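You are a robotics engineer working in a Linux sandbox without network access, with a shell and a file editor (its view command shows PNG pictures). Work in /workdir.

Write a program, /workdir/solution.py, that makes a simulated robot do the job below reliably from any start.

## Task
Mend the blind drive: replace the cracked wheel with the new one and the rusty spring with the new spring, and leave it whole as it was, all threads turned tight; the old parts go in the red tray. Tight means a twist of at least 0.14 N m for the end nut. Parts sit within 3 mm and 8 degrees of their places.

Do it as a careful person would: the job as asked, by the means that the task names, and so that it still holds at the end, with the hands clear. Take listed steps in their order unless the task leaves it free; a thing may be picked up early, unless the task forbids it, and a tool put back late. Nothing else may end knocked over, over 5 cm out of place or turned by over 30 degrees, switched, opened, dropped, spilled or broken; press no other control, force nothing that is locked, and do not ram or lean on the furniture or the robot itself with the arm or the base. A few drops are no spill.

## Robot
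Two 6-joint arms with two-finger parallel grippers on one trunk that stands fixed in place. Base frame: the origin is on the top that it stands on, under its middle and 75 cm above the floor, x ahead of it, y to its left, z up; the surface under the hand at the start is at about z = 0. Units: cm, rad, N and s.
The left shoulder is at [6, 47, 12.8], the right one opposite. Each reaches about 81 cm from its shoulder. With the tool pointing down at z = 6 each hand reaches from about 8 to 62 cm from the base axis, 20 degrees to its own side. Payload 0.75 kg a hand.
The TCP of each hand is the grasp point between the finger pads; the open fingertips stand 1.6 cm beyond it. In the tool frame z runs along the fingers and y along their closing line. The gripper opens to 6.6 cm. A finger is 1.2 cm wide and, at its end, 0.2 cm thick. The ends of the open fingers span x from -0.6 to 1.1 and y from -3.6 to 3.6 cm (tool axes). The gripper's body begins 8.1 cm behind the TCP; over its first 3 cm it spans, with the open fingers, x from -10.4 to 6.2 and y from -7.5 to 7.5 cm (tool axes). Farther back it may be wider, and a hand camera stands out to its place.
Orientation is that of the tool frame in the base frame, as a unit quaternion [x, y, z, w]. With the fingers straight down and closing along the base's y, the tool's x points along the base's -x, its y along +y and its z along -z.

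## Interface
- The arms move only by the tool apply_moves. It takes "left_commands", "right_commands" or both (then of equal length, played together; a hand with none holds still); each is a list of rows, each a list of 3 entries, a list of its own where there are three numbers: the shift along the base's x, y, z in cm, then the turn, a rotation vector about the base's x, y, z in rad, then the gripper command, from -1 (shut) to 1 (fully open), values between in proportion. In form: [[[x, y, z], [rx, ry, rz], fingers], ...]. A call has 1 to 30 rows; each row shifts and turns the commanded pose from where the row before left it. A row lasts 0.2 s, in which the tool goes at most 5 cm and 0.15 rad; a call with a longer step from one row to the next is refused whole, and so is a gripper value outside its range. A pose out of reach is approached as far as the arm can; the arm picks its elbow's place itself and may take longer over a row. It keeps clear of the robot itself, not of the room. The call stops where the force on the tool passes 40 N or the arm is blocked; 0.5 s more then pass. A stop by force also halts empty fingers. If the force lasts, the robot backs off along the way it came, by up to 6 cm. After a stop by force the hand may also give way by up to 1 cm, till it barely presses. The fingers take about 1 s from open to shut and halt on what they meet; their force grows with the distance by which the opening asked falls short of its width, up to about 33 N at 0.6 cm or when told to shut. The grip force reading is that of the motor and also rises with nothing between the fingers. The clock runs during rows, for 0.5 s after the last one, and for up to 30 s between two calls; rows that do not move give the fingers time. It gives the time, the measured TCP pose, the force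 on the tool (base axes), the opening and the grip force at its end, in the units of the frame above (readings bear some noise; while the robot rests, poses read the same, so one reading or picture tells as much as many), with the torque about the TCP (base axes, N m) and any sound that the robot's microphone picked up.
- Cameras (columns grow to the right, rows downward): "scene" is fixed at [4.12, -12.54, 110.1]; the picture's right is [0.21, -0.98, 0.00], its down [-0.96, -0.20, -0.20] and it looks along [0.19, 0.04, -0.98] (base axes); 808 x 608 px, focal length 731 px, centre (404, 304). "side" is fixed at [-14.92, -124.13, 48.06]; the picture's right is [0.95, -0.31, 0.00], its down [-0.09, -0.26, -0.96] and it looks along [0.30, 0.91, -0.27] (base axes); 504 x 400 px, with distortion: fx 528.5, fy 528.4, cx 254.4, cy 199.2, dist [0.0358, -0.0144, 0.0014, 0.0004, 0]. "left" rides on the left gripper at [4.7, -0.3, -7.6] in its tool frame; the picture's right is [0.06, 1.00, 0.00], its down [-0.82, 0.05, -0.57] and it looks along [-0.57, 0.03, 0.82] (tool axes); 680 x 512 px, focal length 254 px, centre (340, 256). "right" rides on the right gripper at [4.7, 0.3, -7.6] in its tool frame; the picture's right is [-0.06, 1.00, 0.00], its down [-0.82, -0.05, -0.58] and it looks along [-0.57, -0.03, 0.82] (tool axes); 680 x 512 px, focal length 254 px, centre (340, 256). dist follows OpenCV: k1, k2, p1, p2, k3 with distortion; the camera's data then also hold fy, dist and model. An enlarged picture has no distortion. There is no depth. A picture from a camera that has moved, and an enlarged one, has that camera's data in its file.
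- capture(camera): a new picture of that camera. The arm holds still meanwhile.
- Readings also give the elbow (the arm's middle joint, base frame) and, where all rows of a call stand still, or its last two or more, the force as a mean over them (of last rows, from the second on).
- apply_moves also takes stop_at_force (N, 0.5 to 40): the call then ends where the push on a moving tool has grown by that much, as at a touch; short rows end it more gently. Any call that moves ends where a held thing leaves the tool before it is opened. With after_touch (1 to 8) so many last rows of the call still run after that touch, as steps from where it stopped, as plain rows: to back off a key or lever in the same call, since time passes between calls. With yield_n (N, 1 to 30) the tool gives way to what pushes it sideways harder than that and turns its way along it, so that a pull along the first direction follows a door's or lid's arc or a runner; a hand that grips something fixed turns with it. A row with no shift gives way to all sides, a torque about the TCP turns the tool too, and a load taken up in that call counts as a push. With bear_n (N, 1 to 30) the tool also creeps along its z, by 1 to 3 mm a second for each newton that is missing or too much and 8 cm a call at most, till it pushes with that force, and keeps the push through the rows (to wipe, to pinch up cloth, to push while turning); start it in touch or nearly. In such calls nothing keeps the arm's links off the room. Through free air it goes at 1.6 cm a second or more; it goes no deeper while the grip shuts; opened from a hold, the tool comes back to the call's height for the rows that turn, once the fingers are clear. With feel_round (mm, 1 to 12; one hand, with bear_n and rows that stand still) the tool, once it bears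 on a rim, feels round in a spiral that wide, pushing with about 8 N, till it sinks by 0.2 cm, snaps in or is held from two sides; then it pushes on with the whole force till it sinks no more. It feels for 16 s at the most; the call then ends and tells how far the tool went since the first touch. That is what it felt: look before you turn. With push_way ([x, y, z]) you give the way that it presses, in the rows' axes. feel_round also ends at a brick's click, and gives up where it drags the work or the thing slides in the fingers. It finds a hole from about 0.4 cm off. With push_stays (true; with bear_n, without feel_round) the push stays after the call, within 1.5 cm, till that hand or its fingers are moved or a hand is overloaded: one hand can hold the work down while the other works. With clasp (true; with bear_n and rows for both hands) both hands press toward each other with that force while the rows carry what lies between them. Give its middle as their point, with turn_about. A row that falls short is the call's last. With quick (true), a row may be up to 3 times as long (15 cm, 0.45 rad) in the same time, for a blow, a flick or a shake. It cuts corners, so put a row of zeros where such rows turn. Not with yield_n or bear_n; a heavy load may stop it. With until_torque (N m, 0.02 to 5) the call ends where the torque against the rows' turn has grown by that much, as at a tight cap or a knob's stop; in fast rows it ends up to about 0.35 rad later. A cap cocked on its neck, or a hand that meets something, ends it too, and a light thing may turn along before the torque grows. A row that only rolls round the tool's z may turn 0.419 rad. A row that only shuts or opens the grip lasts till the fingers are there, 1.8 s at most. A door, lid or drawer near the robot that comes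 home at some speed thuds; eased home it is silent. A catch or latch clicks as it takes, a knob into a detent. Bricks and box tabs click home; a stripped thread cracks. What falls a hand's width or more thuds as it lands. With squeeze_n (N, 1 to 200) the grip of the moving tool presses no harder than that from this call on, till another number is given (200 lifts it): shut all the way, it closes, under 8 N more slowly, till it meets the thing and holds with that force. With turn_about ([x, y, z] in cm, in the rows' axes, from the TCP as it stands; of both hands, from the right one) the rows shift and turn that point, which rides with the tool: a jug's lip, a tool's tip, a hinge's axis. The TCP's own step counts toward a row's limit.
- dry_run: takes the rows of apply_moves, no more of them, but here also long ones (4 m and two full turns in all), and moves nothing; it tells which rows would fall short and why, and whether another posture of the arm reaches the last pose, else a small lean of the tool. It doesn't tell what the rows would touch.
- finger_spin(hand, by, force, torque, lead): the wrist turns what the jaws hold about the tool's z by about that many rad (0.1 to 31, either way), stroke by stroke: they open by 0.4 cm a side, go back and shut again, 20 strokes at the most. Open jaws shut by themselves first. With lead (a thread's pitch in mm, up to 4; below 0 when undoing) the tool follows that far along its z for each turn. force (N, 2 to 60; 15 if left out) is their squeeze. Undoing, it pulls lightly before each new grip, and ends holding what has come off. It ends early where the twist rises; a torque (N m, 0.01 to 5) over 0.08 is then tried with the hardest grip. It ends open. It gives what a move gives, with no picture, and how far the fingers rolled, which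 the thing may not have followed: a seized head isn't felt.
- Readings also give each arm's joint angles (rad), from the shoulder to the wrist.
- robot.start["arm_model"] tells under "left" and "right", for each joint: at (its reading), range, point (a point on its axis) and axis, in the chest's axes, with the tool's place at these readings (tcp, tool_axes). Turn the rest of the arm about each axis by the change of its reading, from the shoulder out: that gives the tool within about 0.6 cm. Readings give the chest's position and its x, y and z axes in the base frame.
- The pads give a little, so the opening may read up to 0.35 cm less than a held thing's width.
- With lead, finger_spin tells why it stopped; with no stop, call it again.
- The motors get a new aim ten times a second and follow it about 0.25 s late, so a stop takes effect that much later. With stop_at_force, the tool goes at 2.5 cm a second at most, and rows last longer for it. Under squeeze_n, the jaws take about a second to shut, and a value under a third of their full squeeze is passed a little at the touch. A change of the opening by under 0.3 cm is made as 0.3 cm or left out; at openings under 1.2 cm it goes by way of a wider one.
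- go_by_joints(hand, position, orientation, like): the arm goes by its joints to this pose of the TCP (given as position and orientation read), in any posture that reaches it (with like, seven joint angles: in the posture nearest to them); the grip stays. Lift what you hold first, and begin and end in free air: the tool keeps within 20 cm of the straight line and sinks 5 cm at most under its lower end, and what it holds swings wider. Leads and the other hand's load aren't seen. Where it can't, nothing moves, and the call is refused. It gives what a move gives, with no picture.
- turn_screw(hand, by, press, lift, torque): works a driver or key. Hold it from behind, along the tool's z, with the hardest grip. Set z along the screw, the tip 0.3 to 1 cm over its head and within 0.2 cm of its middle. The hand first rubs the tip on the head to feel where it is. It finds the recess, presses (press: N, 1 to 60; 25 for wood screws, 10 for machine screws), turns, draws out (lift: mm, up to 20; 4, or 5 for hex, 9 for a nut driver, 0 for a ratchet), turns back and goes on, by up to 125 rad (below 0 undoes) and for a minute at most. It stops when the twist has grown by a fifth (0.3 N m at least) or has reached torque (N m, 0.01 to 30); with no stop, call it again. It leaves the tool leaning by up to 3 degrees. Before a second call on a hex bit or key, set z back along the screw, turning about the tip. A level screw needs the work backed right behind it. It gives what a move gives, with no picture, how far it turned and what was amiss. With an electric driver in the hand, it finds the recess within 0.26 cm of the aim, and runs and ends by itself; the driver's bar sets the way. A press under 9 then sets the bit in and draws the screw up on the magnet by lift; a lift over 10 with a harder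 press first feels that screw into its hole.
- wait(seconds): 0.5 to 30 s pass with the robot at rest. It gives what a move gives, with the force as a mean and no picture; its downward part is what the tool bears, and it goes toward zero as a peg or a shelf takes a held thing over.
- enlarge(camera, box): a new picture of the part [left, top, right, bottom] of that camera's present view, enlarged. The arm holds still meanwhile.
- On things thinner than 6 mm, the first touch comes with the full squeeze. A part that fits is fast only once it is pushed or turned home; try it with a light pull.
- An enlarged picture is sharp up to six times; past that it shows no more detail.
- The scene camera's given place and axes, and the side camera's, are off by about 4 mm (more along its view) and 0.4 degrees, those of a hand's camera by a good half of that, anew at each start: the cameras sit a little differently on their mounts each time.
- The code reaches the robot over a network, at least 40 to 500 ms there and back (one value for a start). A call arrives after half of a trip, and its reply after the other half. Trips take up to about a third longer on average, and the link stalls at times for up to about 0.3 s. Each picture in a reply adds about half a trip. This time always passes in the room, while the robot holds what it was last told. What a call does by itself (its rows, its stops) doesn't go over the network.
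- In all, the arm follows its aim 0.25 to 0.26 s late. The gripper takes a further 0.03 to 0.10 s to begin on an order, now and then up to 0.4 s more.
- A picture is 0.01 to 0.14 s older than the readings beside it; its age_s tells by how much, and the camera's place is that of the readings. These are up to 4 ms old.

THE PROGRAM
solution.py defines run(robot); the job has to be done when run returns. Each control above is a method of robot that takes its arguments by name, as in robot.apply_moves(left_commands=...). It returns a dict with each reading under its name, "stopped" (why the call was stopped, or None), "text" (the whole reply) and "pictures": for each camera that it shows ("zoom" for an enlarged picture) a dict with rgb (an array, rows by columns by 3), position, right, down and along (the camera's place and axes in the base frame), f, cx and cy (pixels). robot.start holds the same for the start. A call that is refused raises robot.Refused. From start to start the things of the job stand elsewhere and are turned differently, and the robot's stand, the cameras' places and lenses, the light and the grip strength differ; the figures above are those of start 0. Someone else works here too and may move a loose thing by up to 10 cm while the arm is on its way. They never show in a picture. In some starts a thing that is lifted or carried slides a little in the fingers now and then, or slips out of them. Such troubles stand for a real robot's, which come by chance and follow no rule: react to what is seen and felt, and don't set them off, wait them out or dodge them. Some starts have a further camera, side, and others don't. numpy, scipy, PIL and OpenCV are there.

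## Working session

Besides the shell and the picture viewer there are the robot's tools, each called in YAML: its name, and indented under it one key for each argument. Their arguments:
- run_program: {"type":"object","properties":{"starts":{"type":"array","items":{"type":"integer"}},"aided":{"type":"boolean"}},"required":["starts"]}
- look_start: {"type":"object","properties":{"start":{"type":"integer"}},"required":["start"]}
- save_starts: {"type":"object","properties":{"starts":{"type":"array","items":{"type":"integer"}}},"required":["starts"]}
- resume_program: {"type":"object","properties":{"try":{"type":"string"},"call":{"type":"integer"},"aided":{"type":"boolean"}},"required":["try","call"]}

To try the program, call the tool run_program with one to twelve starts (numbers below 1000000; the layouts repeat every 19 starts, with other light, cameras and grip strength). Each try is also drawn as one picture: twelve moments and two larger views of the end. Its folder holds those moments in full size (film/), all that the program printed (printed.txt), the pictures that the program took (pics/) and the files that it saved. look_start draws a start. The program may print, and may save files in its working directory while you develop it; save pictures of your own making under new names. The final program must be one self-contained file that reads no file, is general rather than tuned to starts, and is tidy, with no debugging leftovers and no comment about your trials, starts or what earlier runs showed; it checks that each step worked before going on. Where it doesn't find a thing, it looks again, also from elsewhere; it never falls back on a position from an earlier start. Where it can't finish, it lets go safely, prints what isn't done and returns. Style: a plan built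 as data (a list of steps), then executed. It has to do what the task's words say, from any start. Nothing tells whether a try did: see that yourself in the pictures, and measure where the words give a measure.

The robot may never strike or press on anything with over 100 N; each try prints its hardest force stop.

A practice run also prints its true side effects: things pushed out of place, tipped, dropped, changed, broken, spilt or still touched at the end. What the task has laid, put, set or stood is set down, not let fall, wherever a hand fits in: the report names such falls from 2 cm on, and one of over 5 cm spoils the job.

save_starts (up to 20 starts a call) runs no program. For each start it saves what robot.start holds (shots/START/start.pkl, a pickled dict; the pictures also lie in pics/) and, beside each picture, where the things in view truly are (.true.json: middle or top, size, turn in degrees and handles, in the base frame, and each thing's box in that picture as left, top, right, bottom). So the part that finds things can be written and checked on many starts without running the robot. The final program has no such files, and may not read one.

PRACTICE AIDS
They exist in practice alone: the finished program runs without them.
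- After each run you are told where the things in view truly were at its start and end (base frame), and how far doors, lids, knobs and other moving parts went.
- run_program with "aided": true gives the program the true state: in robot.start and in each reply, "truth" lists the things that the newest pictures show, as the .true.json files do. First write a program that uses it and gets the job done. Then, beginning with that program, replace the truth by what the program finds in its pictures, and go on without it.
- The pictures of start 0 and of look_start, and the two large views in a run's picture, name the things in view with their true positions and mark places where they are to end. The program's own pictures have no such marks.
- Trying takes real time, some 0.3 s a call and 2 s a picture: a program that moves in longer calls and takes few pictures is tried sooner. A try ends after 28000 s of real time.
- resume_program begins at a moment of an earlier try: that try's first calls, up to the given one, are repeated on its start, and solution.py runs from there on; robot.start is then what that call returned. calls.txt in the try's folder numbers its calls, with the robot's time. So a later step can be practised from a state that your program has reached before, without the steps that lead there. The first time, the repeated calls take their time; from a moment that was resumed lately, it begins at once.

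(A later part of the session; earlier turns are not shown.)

```bash
cd /workdir && cat src/e_arm.py; cat devkit.py
```

```text
# ---------------------------------------------------------------- one arm

CRUISE = 16.5                       # height of the TCP at which any held part clears the pin
ROLL_LIMIT = 2.95
WRIST = np.array([0, 0, 20.0])      # from the TCP of a lowered hand to its wrist
LINK = 30.3                         # length of the upper arm, and of the forearm
REACH, NEAREST = 58.8, 18.5         # of the wrist from the shoulder, and from the shoulder's axis
INWARD_LIMIT = 1.33                 # how far the shoulder turns toward the trunk
LEEWAY = 1.2                        # how far the arm can go beyond what is planned with
BASE_RADIUS = 13.3                  # of the space round an arm's base that these corners of its hand stay out of
HAND_CORNERS = np.vstack([corners((0, -3.3, 0), (0, 3.3, 0)), corners((-1.3, -4.8, -4.8), (2, 4.8, -4.8)),
                          (4.5, 0, -10)])


class Trouble(Exception):
    """A step did not work out."""


class Arm:
    """Moves a hand to true poses in spite of soft, sticking joints and offset readings.

    Each joint rests below its aim by a sag and follows it only outside a band of friction.
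    Both are learnt on the way, and every aim is set ahead by them.
    """

    def __init__(self, robot, side):
        self.robot, self.side = robot, side
        self.chain = Chain(robot.start, side)
        self.shoulder = self.chain.points[1]
        self.inward = -np.sign(self.shoulder[1])
        self.offsets = np.zeros(6)                  # true joint angles less the read ones
        self.sag = np.array([0, -17, -8, 0, -2, 0]) * 1e-3
        self.band = np.array([6, 10.5, 8, 2, 2, 5]) * 1e-3
        self.play_cover = np.diag(np.array([1, 5, 4, 2, 3, 2, 1.5, 2.5, 2, 1, 1, 2]) * 1e-3) ** 2
        self.aim = None                             # commanded joint angles, while they are known
        self.asked = FULL_OPENING                   # commanded opening
        self.load = None                            # the part in the fingers
        self.note(robot.start)
        self.lens = Lens(robot, side)
        picture = self.lens.first
        self.told_mount = inv(picture.camera) @ self.hand
        fingers = picture.lock(finger_outline, [self.hand @ shift(z=z) for z in (-0.4, 0, 0.4)], 0.8,
                               (0.5, 0.5, 0.5, 0.004, 0.004, 0.004), (30, 30))
        self.mount = inv(picture.camera) @ (fingers.pose if fingers.support > 0.6 else self.hand)

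    def note(self, reply):
        reading = {key[len(self.side) + 1:]: value for key, value in reply.items() if key.startswith(self.side + '_')}
        read = pose(Rotation.from_quat(reading['orientation']).as_matrix(), reading['position'])
        self.joints = self.chain.solve(read, self.chain.joints_of(reading['joint angles']))
        self.opening, self.elbow = reading['opening'], np.array(reading['elbow'])
        self.twist, self.upthrust = read[:3, 2] @ reading['wrist_torque'], reading['wrist_force'][2]
        return reply

    @property
    def hand(self):
        return self.chain.place(self.joints + self.offsets)

    @property
    def camera(self):
        return self.hand @ inv(self.mount)

    def bodies(self):
        """Corners of boxes round the arm's links and its gripper."""
        cube = corners((-4, -4, -4), (4, 4, 4))
        pivots = [self.shoulder, self.elbow, apply(self.hand, -WRIST)]
        links = [np.vstack([start + cube, end + cube]) for start, end in zip(pivots, pivots[1:])]
        return links + [apply(self.hand, corners(*box)) for box in gripper_boxes(self.opening)]

    def bearing(self, wrists):
        """Distance from the shoulder's axis and inward angle of wrist places, each with its limit."""
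        x, y, z = np.moveaxis(wrists - self.shoulder, -1, 0)
        radius = np.hypot(x, y)
        return (radius, np.sqrt(np.maximum(REACH ** 2 - z ** 2, 0)),
                np.arctan2(self.inward * y, x), INWARD_LIMIT + self.offsets[0] - LEEWAY / radius)

    def spare(self, wrists):
        """How far these places of the wrist lie within the arm's range."""
        radius, reach, angle, limit = self.bearing(wrists)
        return np.min([reach - radius, radius - NEAREST, (limit - angle) * radius], 0)

    def spare_for(self, hand):
        """How far a hand pose lies within the arm's range, clear of its base and from a straight wrist."""
        from_base = norm((apply(hand, HAND_CORNERS) - self.shoulder)[:, :2], axis=1).min()
        wrist = apply(hand, -WRIST)
        away = wrist - self.shoulder
        slope = np.arcsin(unit(away)[2]) - np.arccos(min(norm(away) / (2 * LINK), 1))
        bend = hand[:3, 2] @ np.r_[np.sin(slope) * unit(away[:2]), -np.cos(slope)]
        return min(self.spare(wrist), from_base - BASE_RADIUS, WRIST[2] * (bend - 0.25))

    def raised(self, hand, height, margin=0.0):
        """A hand pose at another height, drawn sideways into the arm's range."""
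        hand = shift(z=height - hand[2, 3]) @ hand
        wrist = apply(hand, -WRIST)
        radius, reach, angle, limit = self.bearing(wrist)
        radius = np.clip(radius, NEAREST, reach - margin)
        return shift(*(self.polar(radius, min(angle, limit)) - wrist)[:2]) @ hand

    def polar(self, radius, angle, height=0.0):
        return np.r_[self.shoulder[:2] + radius * np.array([np.cos(angle), self.inward * np.sin(angle)]), height]

    def facing(self, place, roll=0.0):
        """The lowered hand at a place, with its wrist rolled this far."""
        away = place - self.shoulder
        return pointing_down(place, np.arctan2(away[1], away[0]) + roll)

    def joints_for(self, goal, near):
        """Read joint angles that truly give the goal, the wrist's roll kept within its range."""
        change = goal[:3, :3].T @ self.chain.place(near + self.offsets)[:3, :3]
        unroll = np.arctan2(change[1, 0] - change[0, 1], change[0, 0] + change[1, 1])
        joints = self.chain.solve(goal @ spin(unroll), near + self.offsets) - self.offsets
        joints[5] = np.clip((joints[5] + unroll + np.pi) % (2 * np.pi) - np.pi, -ROLL_LIMIT, ROLL_LIMIT)
        return joints

    def take_charge(self):
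        """If the arm's aim is not known, give it an absolute one from which rows can be reckoned."""
        if self.aim is None:
            goal = self.chain.place(self.joints + self.sag)
            self.note(self.robot.go_by_joints(hand=self.side, position=goal[:3, 3].tolist(),
                                              orientation=Rotation.from_matrix(goal[:3, :3]).as_quat().tolist()))
            self.aim = self.chain.solve(goal, self.joints)

    def play(self, steps, **options):
        """Play shifts and turns as rows. Gives the reason if they were stopped, and then the aim is not known."""
        aim, self.aim = self.aim, None
        grip = min(2 * self.asked / FULL_OPENING - 1, 1)
        rows = [[step[:3], step[3:], grip] for step in np.round(steps, 6).tolist()]
        for first in range(0, len(rows), 30):
            reply = self.note(self.robot.apply_moves(**{self.side + '_commands': rows[first:first + 30]}, **options))
            if reply['stopped']:
                return reply['stopped']
        self.aim = aim

    def steps_to(self, aims, turn_a_row=0.145):
        """Shifts and turns that take the aim through sets of joint angles."""
        frames = [self.chain.place(self.aim)]
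        for aim in aims:
            way = self.chain.forward(aim)[1] @ (aim - self.aim)
            count = int(max(norm(way[:3]) / 4.5, norm(way[3:]) / turn_a_row)) + 1
            frames += [self.chain.place(joints) for joints in np.linspace(self.aim, aim, count + 1)[1:]]
            self.aim = aim
        return [gap(to, start) for start, to in zip(frames, frames[1:])]

    def move(self, *goals, pace=3.0, free=True):
        """Go through the goals in straight lines, by about pace cm a row. Not free: in touch with something."""
        self.take_charge()
        start = joints = self.joints
        push = np.clip(self.aim - joints - self.sag, -self.band, self.band)
        run, aims = np.zeros(6), []
        for goal in goals:
            if self.spare(apply(goal, -WRIST)) < -LEEWAY:
                raise Trouble(f'the {self.side} arm does not reach so far')
            first, last = joints, self.joints_for(goal, joints)
            ends = [self.chain.place(np.r_[(end + self.offsets)[:5], 0]) for end in (first, last)]
            way = gap(*ends)
            count = int(1.3 * max(norm(way[:3]) / pace, norm(way[3:]) / 0.11, abs(last - first)[5] / 0.11)) + 1
            for share in np.arange(1, count + 1) / count:
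                share -= 0.05 * np.sin(2 * np.pi * share)
                ahead = self.chain.solve(between(*ends, share), np.r_[(joints + self.offsets)[:5], 0]) - self.offsets
                ahead[5] = first[5] + (last - first)[5] * share
                step, joints = ahead - joints, ahead
                run = np.where(run * step > 0, run + step, step)
                push = np.clip(push + 10 * step, -self.band, self.band)
                aims.append(joints + self.sag + push)
        stopped = self.play(self.steps_to(aims + aims[-1:]))
        if stopped or norm(self.hand[:3, 3] - goals[-1][:3, 3]) > 2:
            self.aim = None
            raise Trouble(f"the {self.side} arm was stopped: {stopped or 'it fell short'}")
        if free:
            self.learn_play(start, push, run)

    def learn_play(self, start, push, run):
        travel = norm((self.joints - start)[1:3])
        self.play_cover += np.diag(np.r_[np.array([0, 1, 1, 0, 0.3, 0]) * 0.015 * travel + 0.0007, [0.0003] * 6]) ** 2
        way, lag = np.sign(push), self.aim - self.joints
        surprise = lag - self.sag - way * self.band
        went = (abs(run) > 0.01) | ((self.joints - start) * way > 0.0015) | (surprise * way > 0)
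        slid = went & (abs(push) >= self.band)
        if slid.any():
            spread = inv(self.chain.forward(self.joints)[1]) * [0.02, 0.02, 0.02, 0.003, 0.003, 0.003]
            noise = (spread @ spread.T + 0.0007 ** 2 * np.eye(6))[slid][:, slid]
            play, self.play_cover = kalman(np.r_[self.sag, self.band], self.play_cover,
                                           np.hstack([np.eye(6), np.diag(way)])[slid], surprise[slid], noise)
            self.sag, self.band = play[:6], np.clip(play[6:], 0.0005, 0.03)
        self.sag = np.clip(self.sag, lag - self.band - 0.003, lag + self.band + 0.003)

    def travel(self, goal):
        """Go to a pose, by way of the cruising height unless it is near."""
        way = gap(goal, self.hand)
        far = norm(way[:2]) > 2 or norm(way[3:]) > 0.6
        low_ends = [end for end in (self.hand, goal) if far and end[2, 3] < CRUISE - 0.3]
        self.move(*[self.raised(end, CRUISE) for end in low_ends], goal)

    def approach(self, goal, heights):
        """Come down on a pose in ever shorter stages, each of which corrects the last."""
        stages = [shift(z=height) @ goal for height in heights]
        for stage in stages:
            self.move(stage, pace=0.8)
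        for _ in range(3):
            if norm((stages[-1] - self.hand)[:3, 3] * [1, 1, 0.6]) > 0.11:
                self.move(stages[-1])

    def touch_down(self, goal, depth):
        """Go down from a pose, by so much at most, till the hand is held up. Tells whether it was."""
        for below in np.arange(0, depth + 0.6, 0.3):
            self.move(shift(z=-below) @ goal, pace=0.5, free=False)
            if self.hand[2, 3] > goal[2, 3] - below + 0.33:
                self.ease()
                return True
        return False

    def ease(self):
        """Stop pushing: aim at where the arm is."""
        self.take_charge()
        self.play(self.steps_to([self.joints + self.sag]))

    def roll(self, angle, rise=0.0, turn_a_row=0.4, **options):
        """Roll the wrist while rising. Tells whether that was stopped."""
        self.take_charge()
        end = self.chain.solve(shift(z=rise) @ self.chain.place(self.aim), self.aim) + [0, 0, 0, 0, 0, angle]
        return bool(self.play(self.steps_to([end, end], turn_a_row), **options))

    def set_fingers(self, opening, **options):
        """Open to so many cm; 0 shuts."""
        self.asked = opening
        self.play(np.zeros((2, 6)), **options)

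    def look(self, points=None):
        """A picture from the hand's camera, enlarged to just show the points if any are given."""
        picture = self.lens.take(self.camera, points)
        self.joints = self.chain.solve(picture.camera @ self.told_mount, self.joints)
        picture.camera = self.camera
        return picture.without(*[apply(self.hand, body) for body in finger_bodies(self.opening)])

    def past_load(self, picture):
        """The picture less what the held part covers."""
        return picture.without(apply(self.hand @ self.load.pose, self.load.shape.rims(0.1))) if self.load else picture

    def look_past_load(self, points=None):
        return self.past_load(self.look(points))


class Calibration:
    """Keeps the block's pose, the joint offsets and the camera mounts in step with all views of the block."""

    def __init__(self, arms):
        self.arms, self.block = arms, None
        offsets, mount = np.radians([1.5, 1.5, 1.5, 4, 4, 3]), [0.04, 0.04, 0.05, 0.005, 0.005, 0.005]
        self.cover = np.diag(np.r_[0, 0, 0, np.tile(np.r_[offsets, mount], len(arms))] ** 2)
        self.last_joints = {arm.side: arm.joints for arm in arms}

    def doubt_block(self, distance, angle):
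        self.cover[:3, :3] += np.diag([distance, distance, angle]) ** 2

    def update(self, arm, fit):
        first = 3 + 12 * self.arms.index(arm)
        own, seen = np.r_[0:3, first:first + 12], inv(arm.camera) @ fit.pose
        travel = norm((arm.joints - self.last_joints[arm.side])[:5])
        self.last_joints[arm.side] = arm.joints
        self.cover[own[3:9], own[3:9]] += (0.0005 + 0.008 * travel) ** 2

        def varied(change):
            block = shift(*change[:2]) @ self.block @ spin(change[2])
            return block, arm.offsets + change[3:9], nudged(arm.mount, change[9:])

        def miss(change):
            block, offsets, mount = varied(change)
            return step_between(mount @ inv(arm.chain.place(arm.joints + offsets)) @ block, seen)

        noise = 4 * inv(fit.weight) + np.diag([0.01, 0.01, 0.02, 0.001, 0.001, 0.001]) ** 2
        change = np.zeros(len(self.cover))
        for _ in range(3):
            left, slope = miss(change[own]), np.zeros((6, len(change)))
            slope[:, own] = np.array([left - miss(change[own] + 1e-4 * axis) for axis in np.eye(15)]).T / 1e-4
            change, cover = kalman(0 * change, self.cover, slope, left + slope @ change, noise)
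        self.cover, self.block = cover, varied(change[own])[0]
        for each, step in zip(self.arms, change[3:].reshape(-1, 12)):
            each.offsets, each.mount = each.offsets + step[:6], nudged(each.mount, step[6:])
import pickle,os,time
np.set_printoptions(suppress=True,linewidth=200,precision=2)
def things(x):
    if isinstance(x,dict):
        if 'name' in x and 'centre' in x: yield x
        else:
            for v in x.values(): yield from things(v)
    elif isinstance(x,(list,tuple)):
        for v in x: yield from things(v)
class Recorder:
    def __init__(s,robot,first=0):
        s.robot,s.start,s.Refused,s.n,s.log,s.t=robot,robot.start,robot.Refused,first,[],0
    def __getattr__(s,name):
        if name.startswith('__') or name=='robot': raise AttributeError(name)
        def call(**k):
            r=getattr(s.robot,name)(**k); s.n+=1; s.t=r.get('time_s',s.t); s.last=r if 'stopped' in r and 'left_opening' in r else getattr(s,'last',None)
            s.log.append((s.n,name,k,{a:b for a,b in r.items() if a!='pictures'}))
            with open('log.pkl','ab') as f: pickle.dump(s.log[-1],f)
            if r.get('truth') and name in('capture','enlarge'): trace('      truth',' | '.join('%s %s y%.0f t%.0f'%(t['name'].split()[-1] if t['name'][0] not in 'nr' else t['name'][0]+t['name'].split()[-1],np.round(t['centre'],1).tolist(),t['yaw'],t['tilt']) for t in {t['name']:t for t in things(r['truth'])}.values() if t['name'].split()[-1] in('block','guard','wheel','spring','adapter','collar','nut')))
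            if r.get('stopped'): trace('   STOP',r['stopped'])
            return r
        return call
    def __reduce__(s): return (dict,())
DEV=dict(views=0,robot=None,quiet=False)
def say(*a):
    r=DEV['robot']; print('[%d %.0fs]'%(r.n,r.t),*a,file=open('said.txt','a'))
def trace(*a):
    with open('trace.txt','a') as f: print('[%d]'%DEV['robot'].n,*a,file=f)
def keep(tag,pic,**more):
    DEV['views']+=1
    pickle.dump(dict(tag=tag,jpg=cv2.imencode('.png',pic.rgb)[1],focal=pic.focal,centre=pic.centre,camera=pic.camera,open=cv2.imencode('.png',pic.open)[1],call=DEV['robot'].n,**more),open('v%03d.pkl'%DEV['views'],'wb'))
class _P(pickle.Pickler):
    def reducer_override(s,o):
        if isinstance(o,type) and globals().get(o.__name__) is o and o.__module__ not in('builtins','numpy') and not o.__module__.startswith(('scipy','itertools')): return (eval,('CLASSES[%r]'%o.__name__,))
        if isinstance(o,Picture): return (eval,("CLASSES['Picture'](CLASSES['np'].zeros((%d,%d,3),'uint8'),%r,%r,CLASSES['np'].array(%r))"%(*o.rgb.shape[:2],o.focal,o.centre.tolist(),o.camera.tolist()),))
        if isinstance(o,Shape): return (eval,('CLASSES[%r]'%[k for k in('WHEEL','SPRING','ADAPTER','COLLAR','NUT') if globals()[k] is o][0],))
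        return NotImplemented
def save(fitter):
    _P(open('s%d.pkl'%fitter.robot.n,'wb')).dump(dict(F=fitter))
def restore(path,robot=None):
    import builtins; builtins.CLASSES=globals(); S=pickle.load(open(path,'rb'))
    if robot is None: return S
    F=S['F']; F.robot=DEV['robot']=Recorder(robot,int(path.split('/s')[-1][:-4]))
    for a in F.arms: a.robot=F.robot
    d=os.path.dirname(path)
    for o,n in [(F,'scene')]+[(a,a.side) for a in F.arms]:
        if not isinstance(getattr(o,'lens',None),Lens):
            import json,types; from PIL import Image
            shot=dict(robot.start['pictures'].get(n) or robot.capture(camera=n)['pictures'][n],rgb=np.array(Image.open(d+f'/pics/000_{n}.png').convert('RGB')))
            o.lens=Lens(types.SimpleNamespace(start=dict(pictures={n:shot})),n)
        o.lens.robot=F.robot
    return F
MM=np.array([10,10,10,57.3,57.3,57.3])
def hook(cls,name):
    def deco(f):
        old=getattr(cls,name); setattr(cls,name,lambda s,*a,**k:f(old,s,*a,**k)); return f
    return deco
@hook(Arm,'move')
def _(old,a,*g,**k):
    try: old(a,*g,**k)
    finally: trace(a.side[0],'move',g[-1][:3,3],'' if k.get('free',True) else 'touch','miss',(gap(a.hand,g[-1])*MM).round(1),'F',np.array(a.robot.last[a.side+'_wrist_force']).round(),'open',a.opening)
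@hook(Arm,'roll')
def _(old,a,angle,*g,**k):
    h=a.hand; r=old(a,angle,*g,**k); trace(a.side[0],'roll %.2f'%angle,'to %.3f'%a.joints[5],'went',(gap(a.hand,h)*10)[:3].round(1),'twist %.3f'%a.twist,'F',np.array(a.robot.last[a.side+'_wrist_force']).round(),'open',a.opening,r); return r
@hook(Arm,'set_fingers')
def _(old,a,*g,**k):
    old(a,*g,**k); trace(a.side[0],'fingers',g,a.opening)
@hook(Picture,'lock')
def _(old,p,outline,guesses,*a):
    f=old(p,outline,guesses,*a)
    if DEV['robot'] is not None and outline is not finger_outline:
        import sys; who=sys._getframe(2); who=who.f_back if who.f_code.co_name=='best_fit' else who; part=who.f_locals.get('part'); tag=(part.name+' '+who.f_back.f_code.co_name) if part else 'block'
        g=min(guesses,key=lambda g:norm(step_between(g,f.pose)*[1,1,1,9,9,9]))
        trace('   see',tag,'%.2f %d'%(f.support,f.count),'at',f.pose[:3,3],'tilt',np.degrees(f.pose[:2,2]).round(1),'off',(gap(f.pose@shift(z=0 if part else 10),g@shift(z=0 if part else 10))*MM).round(1))
        keep(tag,p,pose=f.pose,guesses=guesses,edges=outline(p.eye(f.pose)),support=f.support)
    return f
@hook(Picture,'fit')
def _(old,p,outline,guess,*a):
    f=old(p,outline,guess,*a)
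    if outline is guard_outline and DEV['robot'] is not None:
        trace('   see guard %.2f %d'%(f.support,f.count),(gap(f.pose,guess)*MM).round(1)); keep('guard',p,pose=f.pose,edges=outline(None),support=f.support)
    return f
@hook(Fitter,'advance')
def _(old,F,part,goal):
    save(F); trace('=====',part.name,part.place,'->',goal); say(part.name,part.place,'->',goal); old(F,part,goal)
@hook(Bench,'note_tray')
def _(old,F,p):
    r=old(F,p); trace('   tray',r,F.tray[:3,3],np.degrees(rotvec(F.tray[:3,:3])[2]).round()); keep('tray',p,pose=F.tray,edges=np.c_[TRAY_POINTS,np.tile([1,0,0],(len(TRAY_POINTS),1))],support=r); return r
@hook(Bench,'free_spot')
def _(old,F,*a):
    r=old(F,*a); trace('   spot',r); return r
@hook(Bench,'__init__')
def _(old,F,robot):
    DEV['robot']=None; old(F,Recorder(robot)); DEV['robot']=F.robot
@hook(Fitter,'recover')
def _(old,F):
    trace('===== recover'); old(F)
```

```bash
cd /workdir && sed -n '/def inspect/,$p' old/src_026/f_bench.py; cat build.py ed.py show.py; cat tmp/drop.py; cat tmp/probe.py; ls runs | tail -30
```

```text
    def inspect(self, arm, part):
        """Measure a loose part from just above it. Tells whether it is there."""
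        self.use(arm)
        arm.asked = FULL_OPENING
        arm.travel(arm.raised(self.hand_for(arm, part, upright(part.pose)), 7.0))
        picture = arm.look(apply(part.pose, part.shape.rims(2.5)))
        seen = self.measure(picture, part, [upright(part.pose)], SLOPES, 2.5, give=0.015, support=0.4)
        if seen is None:
            part.place = 'unknown'
            self.misses.append((part, part.pose[:3, 3]))
            return False
        ground = ground_at(picture, apply(seen, arc(part.shape.radius + 0.7, 0)[:, :3]))
        if part.shape.coiled:
            ray = (seen - picture.camera)[:3, 3]
            seen = shift(*ray / ray[2] * (np.clip(seen[2, 3], ground - 0.15, ground + 0.15) - seen[2, 3])) @ seen
        part.place = 'tray' if ground > MAT and self.in_tray(seen[:3, 3]) else 'table'
        part.pose = seen if tilt_of(seen) > 0.09 else upright(seen)
        return True
import sys,glob
fs=sys.argv[1:] or sorted(glob.glob('/workdir/src/[a-y]_*.py'))
src='\n\n'.join(open(f).read().rstrip('\n')+'\n' for f in fs)
open('/workdir/solution.py','w').write(src)
compile(src,'solution.py','exec')
def edit(p,*pairs):
    p='/workdir/'+p; s=open(p).read()
    for a,b in pairs:
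        assert s.count(a)==1,(p,a,s.count(a))
        s=s.replace(a,b)
    open(p,'w').write(s)
def between(p,a,b,new):
    p='/workdir/'+p; s=open(p).read(); i=s.index(a); j=s.index(b,i) if b else len(s); open(p,'w').write(s[:i]+new+s[j:])
# show.py run filter [cols scale] : views with their fitted outlines
import sys,re; from lib import *
V=[v for v in views(sys.argv[1]) if re.search(sys.argv[2],v['file']+' '+v['tag'])]
ims=[draw(v['pic'],lambda e:v['edges'],v['pose']) for v in V]
sheet(ims,int(sys.argv[3]) if len(sys.argv)>3 else 4,labels=['%s %s %.2f'%(v['file'],v['tag'],v['support']) for v in V],scale=float(sys.argv[4]) if len(sys.argv)>4 else .7); print(len(V))
def run(robot):
    import time
    F=restore('/workdir/runs/025_start7617/s242.pkl',robot)
    rng=np.random.default_rng(int(time.time()))
    arm=F.nearest_arm(F.block); live=['tube adapter','new spring','new wheel','end nut','brass collar']
    for n in ('new wheel','new spring'): F.find_part(F.parts[n])
    for k in range(22):
        if not live: break
        name=live[k%len(live)]; part=F.parts[name]
        try:
            F.pick_up(F.nearest_arm(part.pose),part); arm=[a for a in F.arms if a.load][0]
            r=rng.uniform(0,9); a=rng.uniform(0,2*np.pi); u=np.array([np.cos(a),np.sin(a),0]); sgn=rng.choice([-1,1])
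            at=F.block[:3,3]+r*u; at[2]=CRUISE
            arm.travel(arm.raised(pointing_down(at-sgn*5*u,rotvec((arm.hand@pose(rot([0,np.pi,0])))[:3,:3])[2]),CRUISE))
            g=2*(part.shape.width+1)/6.6-1; d=(sgn*2*u).tolist()
            arm.note(F.robot.apply_moves(**{arm.side+'_commands':[[d,[0,0,0],-1]]+[[d,[0,0,0],g]]*4})); arm.aim=None; arm.load=None; arm.asked=6.6
            F.send_home()
            rep=F.robot.capture(camera='scene'); T={t['name']:t for t in things(rep['truth'])}
        except Trouble as t:
            print(name,'trouble',t); live.remove(name); F.recover(); continue
        t=T.get(name)
        if t is None: print(name,'r %.1f'%r,'unseen',F.robot.n); live.remove(name); part.place='unknown'; continue
        b=apply(inv(F.block),t['centre'])
        print(name,'r %.1f'%r,'->',b.round(1),'tilt',t['tilt'],'call',F.robot.n)
        part.place,part.pose='table',shift(*t['centre'][:2],t['foot_top_z'][0])
        if t['tilt']>20 or t['foot_top_z'][0]>1.3: live.remove(name)
        save(F)
def run(robot):
    F=restore('/workdir/runs/027_start7617/s344.pkl',robot)
    arm=F.arms[0]; F.call_up(arm); arm.asked=6.6
    F.send_home()
    for r in REGIONS: keep('region',F.scene(r))
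    P={'tube adapter':(23.9,12.8,4.7),'new wheel':(7.7,12.5,2.4),'end nut':(16.7,5.7,0.7),'brass collar':(27.9,7.1,4.7)}
    for n,p in P.items(): keep('scene '+n,F.scene(p+corners((-3,-3,-3),(3,3,3))))
    F.call_up(arm)
    for n,views in (('tube adapter',[(0,0,0),(-7,4,0),(7,-4,3.0),(4,7,-1.5),(-4,-7,1.5)]),('end nut',[(0,4,0)]),('new wheel',[(8,2,0),(12,6,-1)])):
        p=np.array(P[n])
        for dx,dy,roll in views:
            arm.travel(arm.raised(arm.facing(p+[dx,dy,0],np.clip(roll,-2.9,2.9)),14.5))
            keep('hand '+n,arm.look(p+corners((-3,-3,-3),(3,3,3))))
    F.send_home()
021_start5008
022_start5004
023_start5004
024_start5004
025_start7600
025_start7603
025_start7604
025_start7607
025_start7610
025_start7612
025_start7613
025_start7614
025_start7615
025_start7616
025_start7617
025_start7618
026_start9501
026_start9502
026_start9505
026_start9506
026_start9508
026_start9509
026_start9511
026_start9513
026_start9514
026_start9516
026_start9517
026_start9518
027_start7617
028_start7617
```

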